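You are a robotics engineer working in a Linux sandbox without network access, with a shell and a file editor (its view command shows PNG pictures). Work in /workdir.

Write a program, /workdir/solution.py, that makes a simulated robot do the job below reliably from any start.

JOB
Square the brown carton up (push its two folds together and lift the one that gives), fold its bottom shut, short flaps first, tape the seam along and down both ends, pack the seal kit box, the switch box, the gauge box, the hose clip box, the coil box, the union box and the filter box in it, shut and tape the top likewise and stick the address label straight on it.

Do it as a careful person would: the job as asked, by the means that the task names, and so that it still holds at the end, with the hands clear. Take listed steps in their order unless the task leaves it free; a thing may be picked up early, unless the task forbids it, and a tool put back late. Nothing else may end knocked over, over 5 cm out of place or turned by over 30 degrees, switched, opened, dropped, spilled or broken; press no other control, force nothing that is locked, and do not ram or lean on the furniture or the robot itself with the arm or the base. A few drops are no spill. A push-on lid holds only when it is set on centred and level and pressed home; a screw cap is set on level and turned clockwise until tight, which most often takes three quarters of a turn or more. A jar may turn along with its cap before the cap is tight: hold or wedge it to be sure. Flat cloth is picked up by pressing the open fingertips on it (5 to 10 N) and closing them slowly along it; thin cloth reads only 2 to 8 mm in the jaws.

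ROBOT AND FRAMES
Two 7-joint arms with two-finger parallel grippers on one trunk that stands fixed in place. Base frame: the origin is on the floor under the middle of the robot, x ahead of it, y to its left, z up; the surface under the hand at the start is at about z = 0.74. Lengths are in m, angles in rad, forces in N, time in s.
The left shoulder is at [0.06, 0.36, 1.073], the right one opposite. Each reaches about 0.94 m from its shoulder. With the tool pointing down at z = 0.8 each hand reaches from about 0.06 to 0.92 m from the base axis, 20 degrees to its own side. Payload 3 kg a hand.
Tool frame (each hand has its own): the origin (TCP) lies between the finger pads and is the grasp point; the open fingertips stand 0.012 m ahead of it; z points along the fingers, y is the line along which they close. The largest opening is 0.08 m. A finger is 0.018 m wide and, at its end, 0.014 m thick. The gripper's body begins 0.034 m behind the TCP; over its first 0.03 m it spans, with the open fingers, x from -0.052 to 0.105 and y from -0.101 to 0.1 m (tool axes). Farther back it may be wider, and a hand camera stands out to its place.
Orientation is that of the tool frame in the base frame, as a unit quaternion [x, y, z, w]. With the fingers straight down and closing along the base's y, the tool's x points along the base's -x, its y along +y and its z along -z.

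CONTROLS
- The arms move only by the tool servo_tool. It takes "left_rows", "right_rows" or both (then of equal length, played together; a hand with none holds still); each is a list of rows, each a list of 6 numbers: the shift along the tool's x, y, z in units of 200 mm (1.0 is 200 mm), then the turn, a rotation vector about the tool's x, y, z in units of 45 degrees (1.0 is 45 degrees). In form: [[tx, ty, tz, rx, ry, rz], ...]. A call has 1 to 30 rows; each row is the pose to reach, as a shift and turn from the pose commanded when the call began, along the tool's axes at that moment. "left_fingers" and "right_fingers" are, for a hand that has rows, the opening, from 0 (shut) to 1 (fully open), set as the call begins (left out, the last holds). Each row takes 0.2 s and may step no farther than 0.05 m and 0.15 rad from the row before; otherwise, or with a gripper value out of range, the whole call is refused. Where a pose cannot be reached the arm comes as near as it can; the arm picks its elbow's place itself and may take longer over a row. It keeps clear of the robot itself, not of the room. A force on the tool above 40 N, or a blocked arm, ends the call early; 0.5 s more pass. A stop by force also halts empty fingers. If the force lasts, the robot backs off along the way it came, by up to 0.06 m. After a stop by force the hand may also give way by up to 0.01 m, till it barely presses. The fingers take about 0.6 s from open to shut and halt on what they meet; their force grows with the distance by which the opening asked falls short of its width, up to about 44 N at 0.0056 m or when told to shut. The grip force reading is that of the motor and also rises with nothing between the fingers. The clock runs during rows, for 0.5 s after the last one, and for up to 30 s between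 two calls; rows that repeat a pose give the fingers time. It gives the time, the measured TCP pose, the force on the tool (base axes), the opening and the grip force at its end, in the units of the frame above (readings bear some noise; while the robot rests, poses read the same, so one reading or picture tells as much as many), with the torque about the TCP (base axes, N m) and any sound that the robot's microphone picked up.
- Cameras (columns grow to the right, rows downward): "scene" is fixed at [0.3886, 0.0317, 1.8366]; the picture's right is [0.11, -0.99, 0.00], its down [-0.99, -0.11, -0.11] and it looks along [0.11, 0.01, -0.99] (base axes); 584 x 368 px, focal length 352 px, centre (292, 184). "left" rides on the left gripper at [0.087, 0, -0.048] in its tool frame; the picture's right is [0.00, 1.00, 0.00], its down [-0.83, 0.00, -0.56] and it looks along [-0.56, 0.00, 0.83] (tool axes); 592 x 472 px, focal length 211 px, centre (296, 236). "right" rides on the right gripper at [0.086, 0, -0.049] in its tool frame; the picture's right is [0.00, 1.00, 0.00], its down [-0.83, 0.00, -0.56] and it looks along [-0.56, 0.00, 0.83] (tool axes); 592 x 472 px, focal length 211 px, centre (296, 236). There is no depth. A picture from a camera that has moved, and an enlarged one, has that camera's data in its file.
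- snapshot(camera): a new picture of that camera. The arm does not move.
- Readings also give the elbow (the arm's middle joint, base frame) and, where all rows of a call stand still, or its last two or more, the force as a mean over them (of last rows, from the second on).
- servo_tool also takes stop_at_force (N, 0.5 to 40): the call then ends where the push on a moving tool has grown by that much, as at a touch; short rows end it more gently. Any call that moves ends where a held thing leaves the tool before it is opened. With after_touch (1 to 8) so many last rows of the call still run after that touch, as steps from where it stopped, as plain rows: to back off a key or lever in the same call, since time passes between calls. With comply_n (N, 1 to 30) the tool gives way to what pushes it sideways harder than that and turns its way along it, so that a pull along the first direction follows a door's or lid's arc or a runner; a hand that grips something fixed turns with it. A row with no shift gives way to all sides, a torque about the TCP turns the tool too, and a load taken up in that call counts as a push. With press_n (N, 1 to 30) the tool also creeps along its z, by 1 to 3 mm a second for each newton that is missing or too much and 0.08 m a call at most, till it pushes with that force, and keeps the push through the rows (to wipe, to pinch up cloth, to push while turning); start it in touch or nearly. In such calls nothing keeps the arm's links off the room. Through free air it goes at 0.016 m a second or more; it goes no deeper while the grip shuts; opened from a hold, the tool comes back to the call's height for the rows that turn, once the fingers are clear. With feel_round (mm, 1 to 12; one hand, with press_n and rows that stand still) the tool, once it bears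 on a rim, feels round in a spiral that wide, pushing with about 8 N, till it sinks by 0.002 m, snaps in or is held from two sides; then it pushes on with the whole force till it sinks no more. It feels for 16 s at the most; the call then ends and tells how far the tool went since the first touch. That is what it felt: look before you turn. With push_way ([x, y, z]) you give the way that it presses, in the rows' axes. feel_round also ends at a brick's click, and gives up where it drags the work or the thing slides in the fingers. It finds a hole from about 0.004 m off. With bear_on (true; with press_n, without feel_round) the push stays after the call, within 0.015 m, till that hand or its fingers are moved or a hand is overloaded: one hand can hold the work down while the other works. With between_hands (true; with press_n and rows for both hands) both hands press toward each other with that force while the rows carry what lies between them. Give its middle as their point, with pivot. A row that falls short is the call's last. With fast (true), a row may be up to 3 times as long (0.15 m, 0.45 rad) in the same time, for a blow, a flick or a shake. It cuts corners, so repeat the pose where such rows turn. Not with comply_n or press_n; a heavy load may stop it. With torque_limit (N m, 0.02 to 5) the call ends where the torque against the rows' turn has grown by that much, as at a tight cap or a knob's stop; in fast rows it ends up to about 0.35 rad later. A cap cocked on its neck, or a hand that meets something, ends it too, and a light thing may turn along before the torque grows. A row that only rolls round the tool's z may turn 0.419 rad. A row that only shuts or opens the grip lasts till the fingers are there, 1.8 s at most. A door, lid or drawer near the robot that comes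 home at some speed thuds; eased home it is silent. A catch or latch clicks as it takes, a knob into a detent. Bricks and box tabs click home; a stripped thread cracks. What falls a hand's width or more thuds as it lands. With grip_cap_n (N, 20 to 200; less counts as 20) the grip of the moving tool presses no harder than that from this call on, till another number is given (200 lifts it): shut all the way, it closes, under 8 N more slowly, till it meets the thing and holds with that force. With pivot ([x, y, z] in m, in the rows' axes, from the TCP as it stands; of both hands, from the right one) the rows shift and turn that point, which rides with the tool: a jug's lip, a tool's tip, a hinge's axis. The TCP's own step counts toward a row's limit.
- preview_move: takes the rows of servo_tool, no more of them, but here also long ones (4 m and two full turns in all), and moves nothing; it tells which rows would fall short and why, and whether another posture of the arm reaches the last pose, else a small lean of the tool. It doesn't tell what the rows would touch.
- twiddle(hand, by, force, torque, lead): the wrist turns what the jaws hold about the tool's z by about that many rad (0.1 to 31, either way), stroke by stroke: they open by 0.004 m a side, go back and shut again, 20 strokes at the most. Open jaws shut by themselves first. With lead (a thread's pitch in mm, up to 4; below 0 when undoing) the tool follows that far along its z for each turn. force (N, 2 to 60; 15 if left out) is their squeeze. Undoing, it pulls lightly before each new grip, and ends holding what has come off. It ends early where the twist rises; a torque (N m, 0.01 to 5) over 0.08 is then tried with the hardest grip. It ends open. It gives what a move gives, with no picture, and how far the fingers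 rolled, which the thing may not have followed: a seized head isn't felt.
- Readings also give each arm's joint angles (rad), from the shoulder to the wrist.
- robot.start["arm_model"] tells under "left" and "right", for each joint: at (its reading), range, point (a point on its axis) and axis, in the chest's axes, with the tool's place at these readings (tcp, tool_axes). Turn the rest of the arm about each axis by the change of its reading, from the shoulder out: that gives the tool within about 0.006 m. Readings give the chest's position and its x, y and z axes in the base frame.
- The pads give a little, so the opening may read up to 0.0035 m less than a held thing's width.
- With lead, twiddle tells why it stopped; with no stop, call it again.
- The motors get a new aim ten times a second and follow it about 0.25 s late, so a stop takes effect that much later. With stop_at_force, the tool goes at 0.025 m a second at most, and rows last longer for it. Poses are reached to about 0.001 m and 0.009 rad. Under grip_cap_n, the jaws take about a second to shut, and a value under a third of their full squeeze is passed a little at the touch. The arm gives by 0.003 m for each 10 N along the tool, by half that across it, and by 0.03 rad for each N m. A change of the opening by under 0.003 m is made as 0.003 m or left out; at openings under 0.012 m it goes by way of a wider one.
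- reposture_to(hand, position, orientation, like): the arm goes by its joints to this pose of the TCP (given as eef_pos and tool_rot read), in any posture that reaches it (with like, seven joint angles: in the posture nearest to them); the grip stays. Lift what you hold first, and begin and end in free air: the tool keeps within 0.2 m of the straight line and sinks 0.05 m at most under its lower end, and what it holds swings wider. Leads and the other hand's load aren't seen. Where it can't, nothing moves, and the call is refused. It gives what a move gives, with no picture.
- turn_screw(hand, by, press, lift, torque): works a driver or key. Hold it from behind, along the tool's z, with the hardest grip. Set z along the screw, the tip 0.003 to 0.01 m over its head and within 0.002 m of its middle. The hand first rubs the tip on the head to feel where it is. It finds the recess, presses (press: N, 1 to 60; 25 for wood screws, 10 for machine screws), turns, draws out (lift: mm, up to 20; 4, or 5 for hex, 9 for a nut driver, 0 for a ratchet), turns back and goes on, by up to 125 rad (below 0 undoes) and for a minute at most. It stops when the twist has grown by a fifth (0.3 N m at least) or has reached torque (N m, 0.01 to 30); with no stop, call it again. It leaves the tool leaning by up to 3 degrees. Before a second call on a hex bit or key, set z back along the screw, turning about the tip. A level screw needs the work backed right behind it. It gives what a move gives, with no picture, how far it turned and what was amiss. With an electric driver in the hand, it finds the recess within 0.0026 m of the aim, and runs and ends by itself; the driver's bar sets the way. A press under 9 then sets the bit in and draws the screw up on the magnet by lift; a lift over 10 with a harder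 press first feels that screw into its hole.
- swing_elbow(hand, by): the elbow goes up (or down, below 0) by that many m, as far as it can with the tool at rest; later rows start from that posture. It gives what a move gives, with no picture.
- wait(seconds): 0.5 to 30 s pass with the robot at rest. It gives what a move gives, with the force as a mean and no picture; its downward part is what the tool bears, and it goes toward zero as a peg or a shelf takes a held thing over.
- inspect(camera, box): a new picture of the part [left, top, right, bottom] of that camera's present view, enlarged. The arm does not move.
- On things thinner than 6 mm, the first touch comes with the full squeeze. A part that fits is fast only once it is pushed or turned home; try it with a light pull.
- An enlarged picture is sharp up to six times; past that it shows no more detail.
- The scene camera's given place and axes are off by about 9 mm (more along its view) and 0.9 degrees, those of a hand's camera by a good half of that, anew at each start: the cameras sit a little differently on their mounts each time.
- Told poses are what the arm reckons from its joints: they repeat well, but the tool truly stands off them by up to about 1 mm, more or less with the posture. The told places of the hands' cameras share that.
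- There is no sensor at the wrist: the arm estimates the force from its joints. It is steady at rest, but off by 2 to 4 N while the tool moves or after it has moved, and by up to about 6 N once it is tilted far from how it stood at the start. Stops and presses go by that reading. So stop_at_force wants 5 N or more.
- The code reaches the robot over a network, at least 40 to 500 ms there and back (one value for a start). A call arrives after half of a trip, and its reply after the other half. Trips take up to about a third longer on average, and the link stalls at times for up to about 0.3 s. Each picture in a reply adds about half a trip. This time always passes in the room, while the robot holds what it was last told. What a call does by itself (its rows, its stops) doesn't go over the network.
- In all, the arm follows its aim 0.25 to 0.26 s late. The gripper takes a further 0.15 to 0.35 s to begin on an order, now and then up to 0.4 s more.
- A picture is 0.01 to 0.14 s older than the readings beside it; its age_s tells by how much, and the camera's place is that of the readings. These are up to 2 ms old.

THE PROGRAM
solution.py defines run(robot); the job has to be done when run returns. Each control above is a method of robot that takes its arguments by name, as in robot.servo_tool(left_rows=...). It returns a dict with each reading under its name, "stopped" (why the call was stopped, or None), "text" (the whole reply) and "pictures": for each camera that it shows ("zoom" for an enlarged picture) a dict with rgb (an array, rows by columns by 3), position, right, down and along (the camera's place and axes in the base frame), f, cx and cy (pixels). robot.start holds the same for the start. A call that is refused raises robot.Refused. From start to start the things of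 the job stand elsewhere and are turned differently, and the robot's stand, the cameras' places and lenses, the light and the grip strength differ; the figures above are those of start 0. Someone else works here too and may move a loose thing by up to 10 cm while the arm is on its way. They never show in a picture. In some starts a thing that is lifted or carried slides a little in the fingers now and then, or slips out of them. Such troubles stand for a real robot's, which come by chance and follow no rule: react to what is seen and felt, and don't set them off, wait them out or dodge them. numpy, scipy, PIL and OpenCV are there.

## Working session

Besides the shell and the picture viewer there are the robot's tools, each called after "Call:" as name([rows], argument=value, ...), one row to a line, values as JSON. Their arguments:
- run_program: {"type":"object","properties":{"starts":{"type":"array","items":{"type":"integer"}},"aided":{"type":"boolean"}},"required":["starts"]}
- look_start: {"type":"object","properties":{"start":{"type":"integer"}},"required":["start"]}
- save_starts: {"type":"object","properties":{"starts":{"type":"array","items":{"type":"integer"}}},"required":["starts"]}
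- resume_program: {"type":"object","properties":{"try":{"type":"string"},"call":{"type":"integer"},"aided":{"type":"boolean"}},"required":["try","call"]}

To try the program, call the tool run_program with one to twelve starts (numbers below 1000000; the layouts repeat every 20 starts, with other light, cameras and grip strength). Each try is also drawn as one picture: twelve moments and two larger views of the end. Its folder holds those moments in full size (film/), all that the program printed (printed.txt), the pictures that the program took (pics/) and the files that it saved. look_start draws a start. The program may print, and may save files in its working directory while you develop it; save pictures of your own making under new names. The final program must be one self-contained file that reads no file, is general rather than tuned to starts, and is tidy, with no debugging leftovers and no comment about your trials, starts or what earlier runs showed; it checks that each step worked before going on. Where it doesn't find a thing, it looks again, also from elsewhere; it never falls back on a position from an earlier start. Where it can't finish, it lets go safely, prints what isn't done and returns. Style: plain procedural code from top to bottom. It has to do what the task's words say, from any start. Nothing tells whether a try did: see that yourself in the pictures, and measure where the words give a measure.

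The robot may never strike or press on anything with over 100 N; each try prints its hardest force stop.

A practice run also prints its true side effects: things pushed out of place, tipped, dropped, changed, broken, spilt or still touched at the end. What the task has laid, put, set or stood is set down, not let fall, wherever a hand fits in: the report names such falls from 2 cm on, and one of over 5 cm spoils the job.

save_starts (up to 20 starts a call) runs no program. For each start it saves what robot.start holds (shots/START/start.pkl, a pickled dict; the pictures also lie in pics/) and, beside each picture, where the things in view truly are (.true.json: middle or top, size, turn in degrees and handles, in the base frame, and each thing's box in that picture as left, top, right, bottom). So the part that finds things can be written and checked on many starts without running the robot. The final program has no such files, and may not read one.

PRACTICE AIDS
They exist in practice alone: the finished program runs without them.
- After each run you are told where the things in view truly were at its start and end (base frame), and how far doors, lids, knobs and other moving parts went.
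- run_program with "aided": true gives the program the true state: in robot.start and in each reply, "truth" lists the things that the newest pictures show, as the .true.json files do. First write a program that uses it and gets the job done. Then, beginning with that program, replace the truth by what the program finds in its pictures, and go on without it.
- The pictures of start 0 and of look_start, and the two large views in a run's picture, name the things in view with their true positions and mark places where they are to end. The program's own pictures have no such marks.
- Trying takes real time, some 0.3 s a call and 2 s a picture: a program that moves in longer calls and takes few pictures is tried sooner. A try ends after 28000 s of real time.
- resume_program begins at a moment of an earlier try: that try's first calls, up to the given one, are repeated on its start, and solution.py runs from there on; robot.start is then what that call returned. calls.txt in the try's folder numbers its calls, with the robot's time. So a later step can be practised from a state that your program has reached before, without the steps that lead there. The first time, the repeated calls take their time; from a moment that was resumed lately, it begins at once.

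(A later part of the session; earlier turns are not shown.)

View /tmp/a.png

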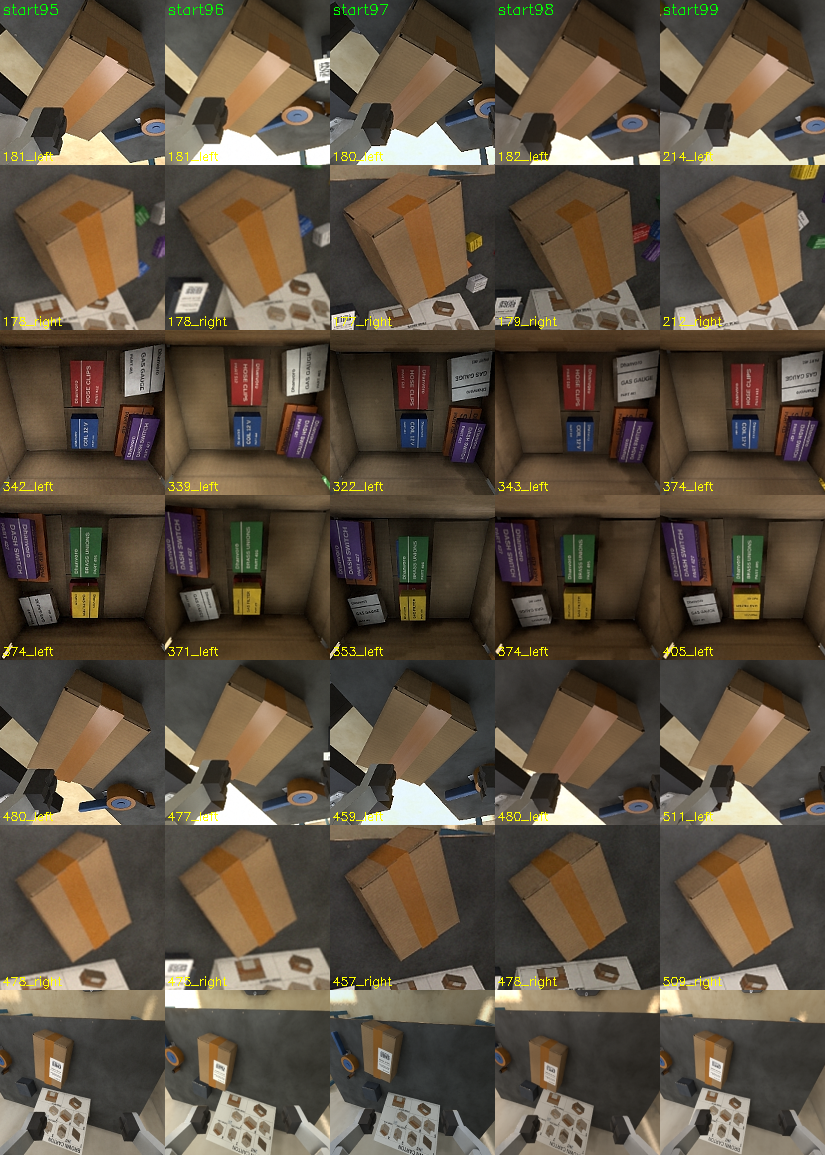

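View /tmp/b.png

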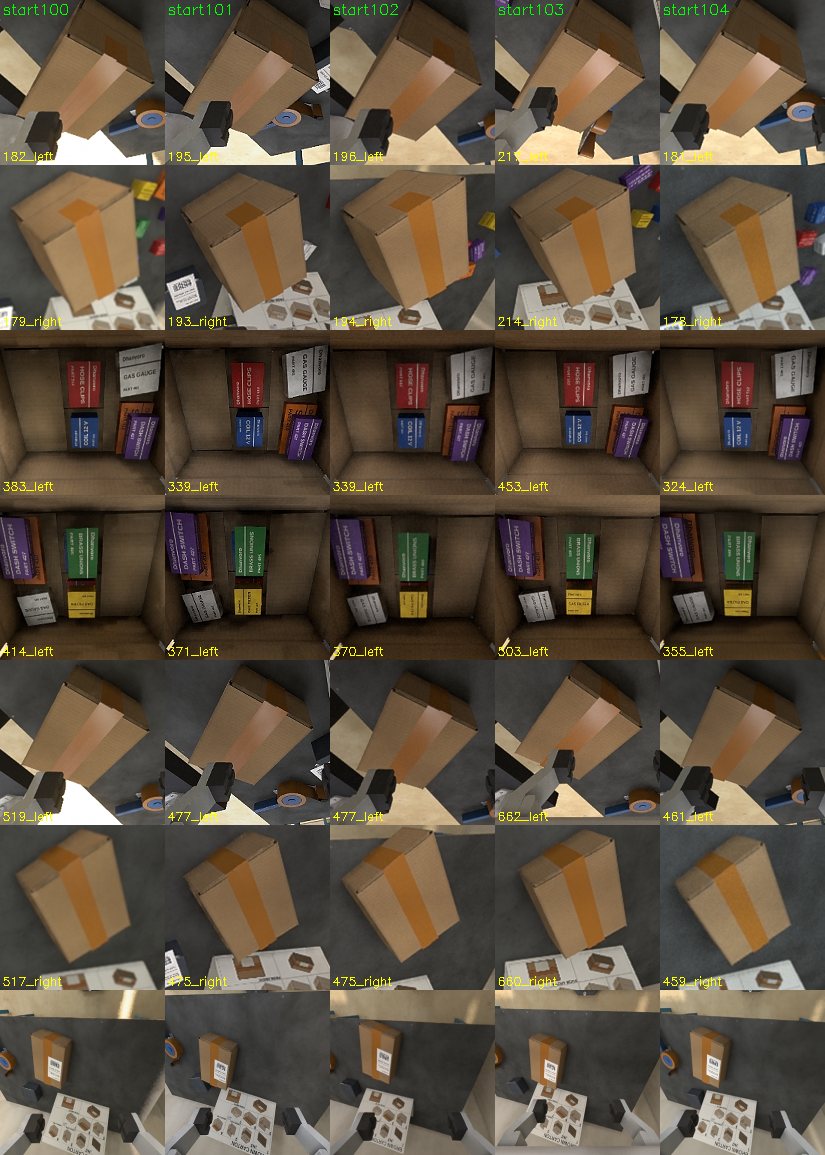

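View /workdir/runs/120_start103/film.png

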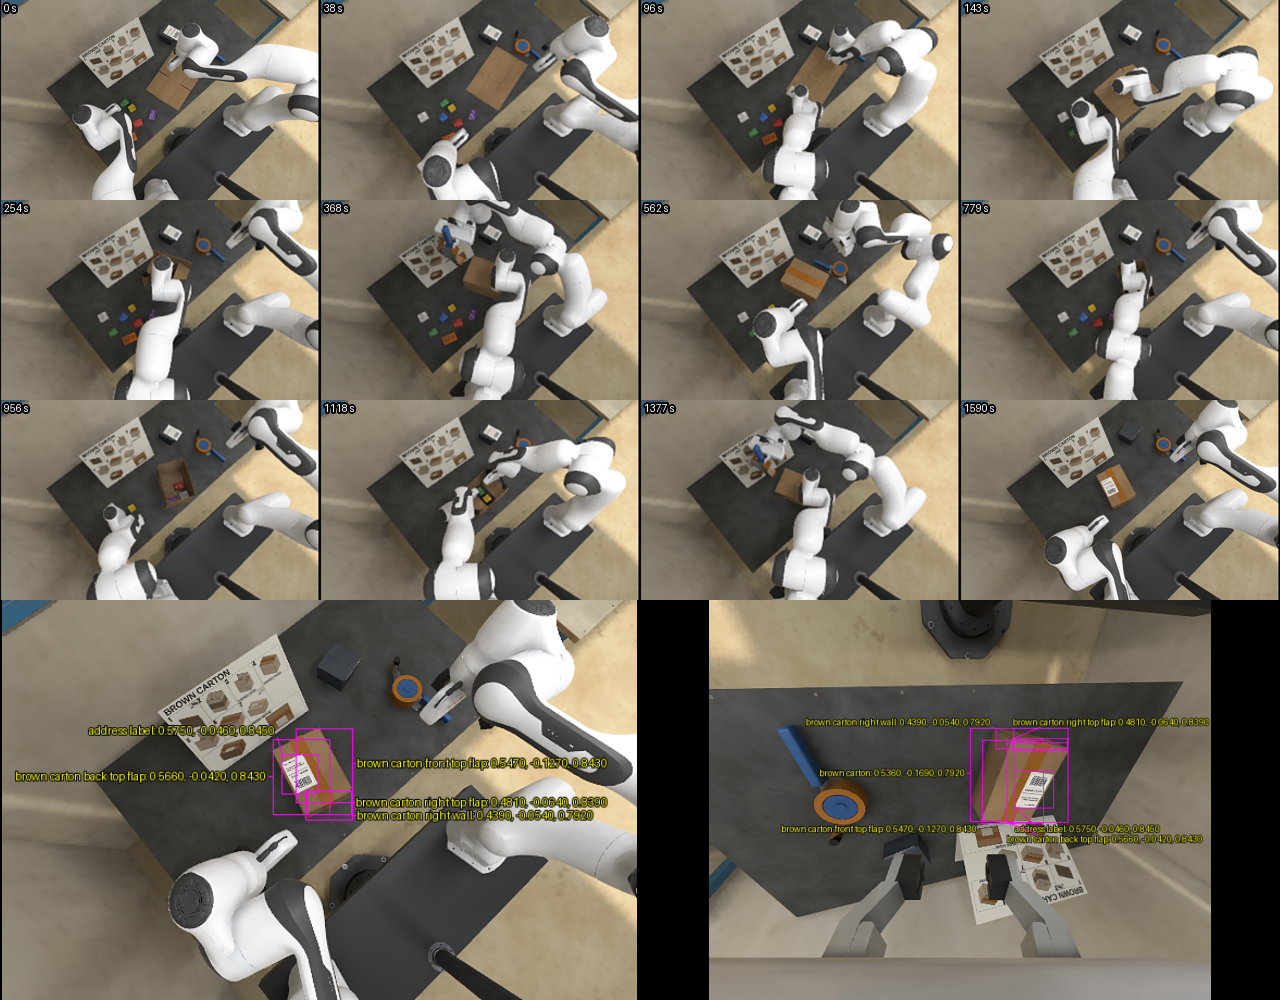

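View /workdir/runs/120_start97/film.png

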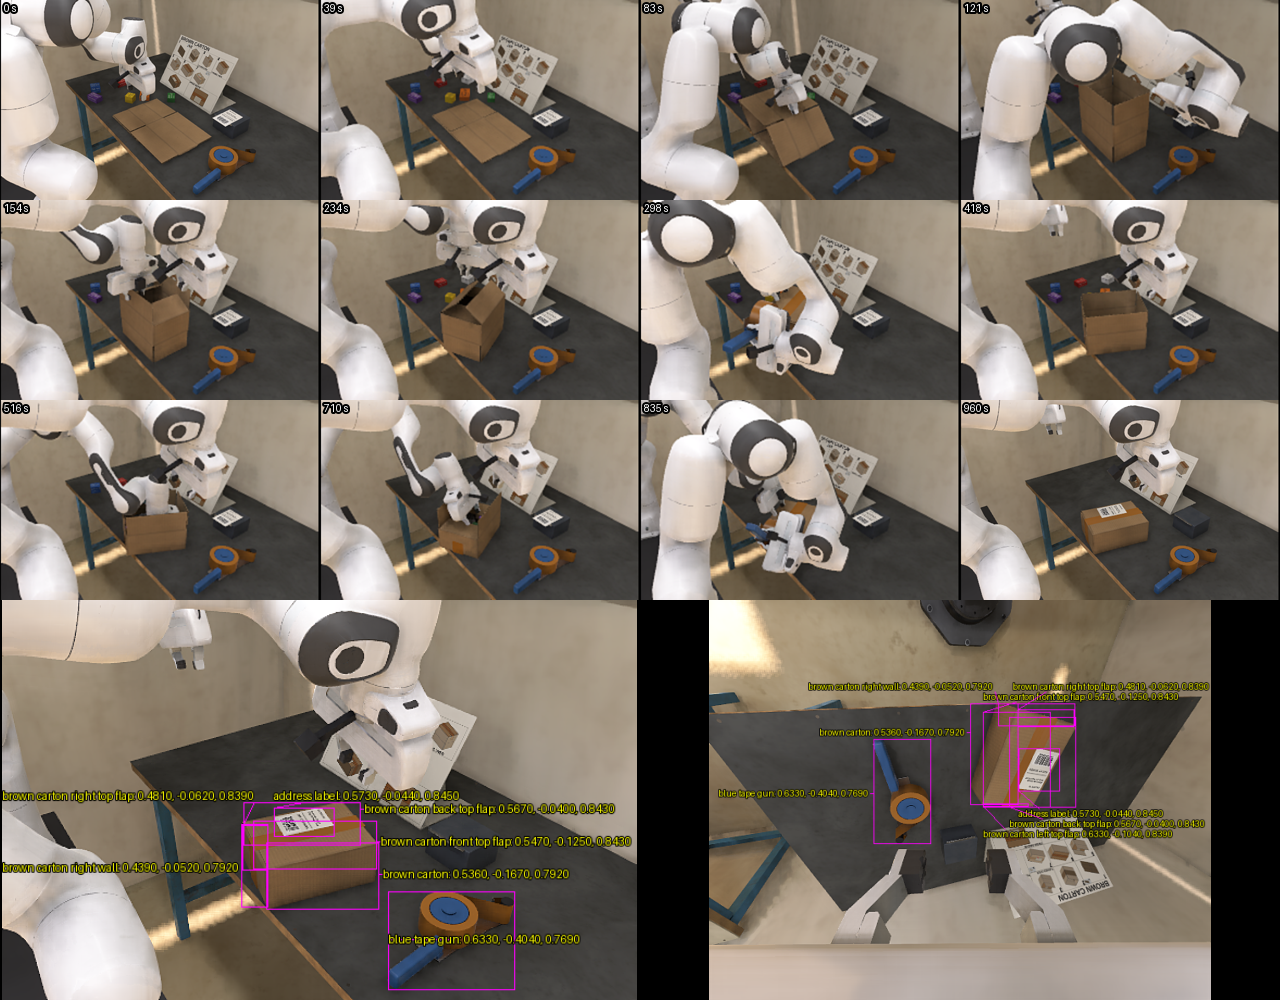

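```bash
cd /workdir && for s in 95 96 97 98 99 100 101 102 103 104; do echo "== $s"; cat runs/120_start$s/printed.txt; done; ls runs/120_start97/pics | sort -n | tail -12; ls runs/120_start97/film; tail -8 runs/120_start97/calls.txt | cut -c1-200
```

```text
== 95
While trying to pack the switch box: stopped in row 9 (left hand): the held thing left the tool; the commanded pose is now the measured one.
While trying to tape the top: stopped in row 14 (right hand): the held thing left the tool; the commanded pose is now the measured one.
The carton is packed, taped and labelled.
== 96
While trying to pack the hose clip box: the hose clip box is no longer where it was seen.
The carton is packed, taped and labelled.
== 97
The carton is packed, taped and labelled.
== 98
While trying to pack the seal kit box: stopped in row 15 (left hand): the held thing left the tool; the commanded pose is now the measured one.
The carton is packed, taped and labelled.
== 99
While trying to pack the seal kit box: the fingers did not close on the seal kit box.
The carton is packed, taped and labelled.
== 100
While trying to pack the switch box: stopped in row 17 (left hand): the held thing left the tool; the commanded pose is now the measured one.
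The carton is packed, taped and labelled.
== 101
The carton is packed, taped and labelled.
== 102
The carton is packed, taped and labelled.
== 103
While trying to square the carton up: stopped in row 4 (right hand): the force on the tool passed its limit at 45 N (the readings are from after the stop); the commanded pose is now the measured one.
While trying to tape the bottom: stopped in row 7 (right hand): the held thing left the tool; the commanded pose is now the measured one.
While trying to put the tape gun back: a hand fell short of its pose.
While trying to put the tape gun back: the tape gun is no longer where it was seen.
While trying to put the tape gun back: a hand fell short of its pose.
While trying to put the tape gun back: a hand fell short of its pose.
While trying to bring the carton into place: the carton is no longer where it was seen.
While trying to pack the gauge box: the gauge box is no longer where it was seen.
While trying to pack the union box: stopped in row 5 (left hand): the held thing left the tool; the commanded pose is now the measured one.
While trying to tape the top: the tape gun has slid too far in the fingers.
The carton is packed, taped and labelled.
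== 104
The carton is packed, taped and labelled.
497_left.json
497_left.png
498_right.json
498_right.png
508_left.json
508_left.png
509_right.json
509_right.png
510_left.json
510_left.png
511_right.json
511_right.png
00_0s.png
01_39s.png
02_83s.png
03_121s.png
04_154s.png
05_234s.png
06_298s.png
07_418s.png
08_516s.png
09_710s.png
10_835s.png
11_960s.png
453 952.9 s servo_tool
454 955.4 s servo_tool
455 956.8 s servo_tool
456 959.0 s reposture_to
457 959.0 s snapshot
458 959.1 s snapshot
459 959.7 s snapshot
460 959.8 s snapshot
```

```bash
cd /workdir && python3 -c "
import cv2,numpy as np
ims=[cv2.imread('runs/120_start97/pics/%s.png'%n) for n in ('508_left','509_right','510_left','511_right')]
cv2.imwrite('/tmp/c.png',cv2.resize(np.vstack([np.hstack(ims[:2]),np.hstack(ims[2:])]),None,fx=.8,fy=.8,interpolation=cv2.INTER_AREA))"; grep -n "def stick_label\|def check_label\|def .*label" solution.py
```

```text
866:def label_pinch(back=0.0, height=0.0):
871:def label_over(carton, x, height):
877:def take_label(carton):
890:def lay_label(carton):
916:def press_label(label):
1166:def label_shape(values, height):
1296:def find_label(views, height, near=None):
1362:def see_label():
1372:def confirm_label():
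1376:def see_label_on_carton():
1918:def stick_label():
```

View /tmp/c.png

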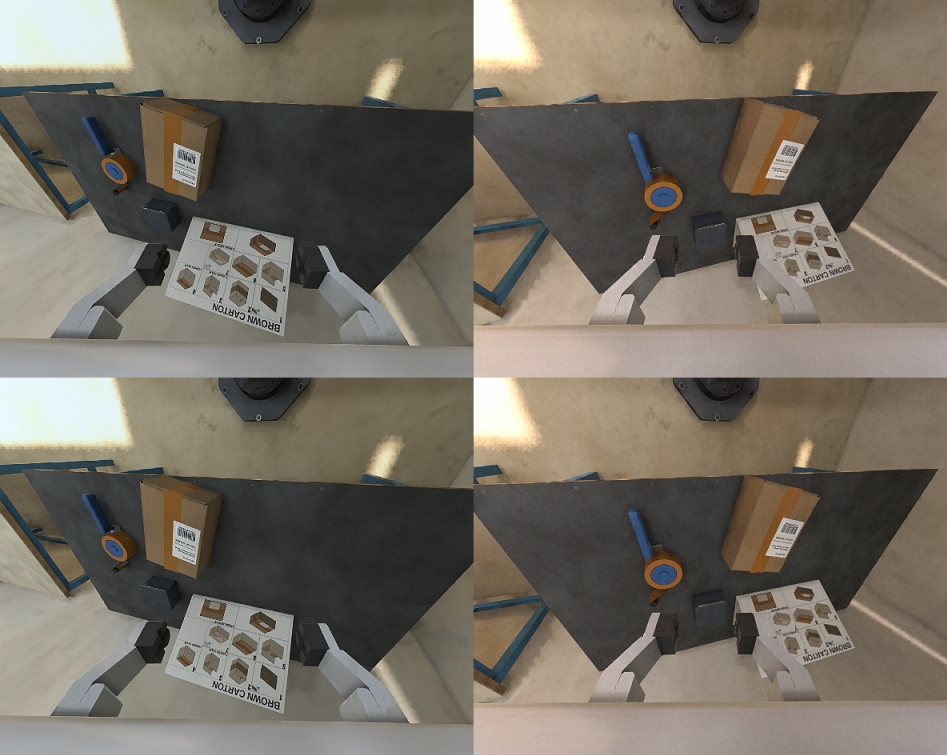

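```bash
cd /workdir && python3 -m py_compile solution.py && cmp solution.py runs/120_start103/solution.py && echo identical-to-tried; grep -nE "^(import|from) " solution.py; grep -nEi "open\(|imread|imwrite|pickle|truth|np\.load|np\.save|debug|trial|start [0-9]" solution.py
```

```text
identical-to-tried
6:from contextlib import suppress
7:from itertools import chain, islice, product
9:import cv2
10:import numpy as np
11:from scipy.optimize import least_squares
12:from scipy.spatial.transform import Rotation
```

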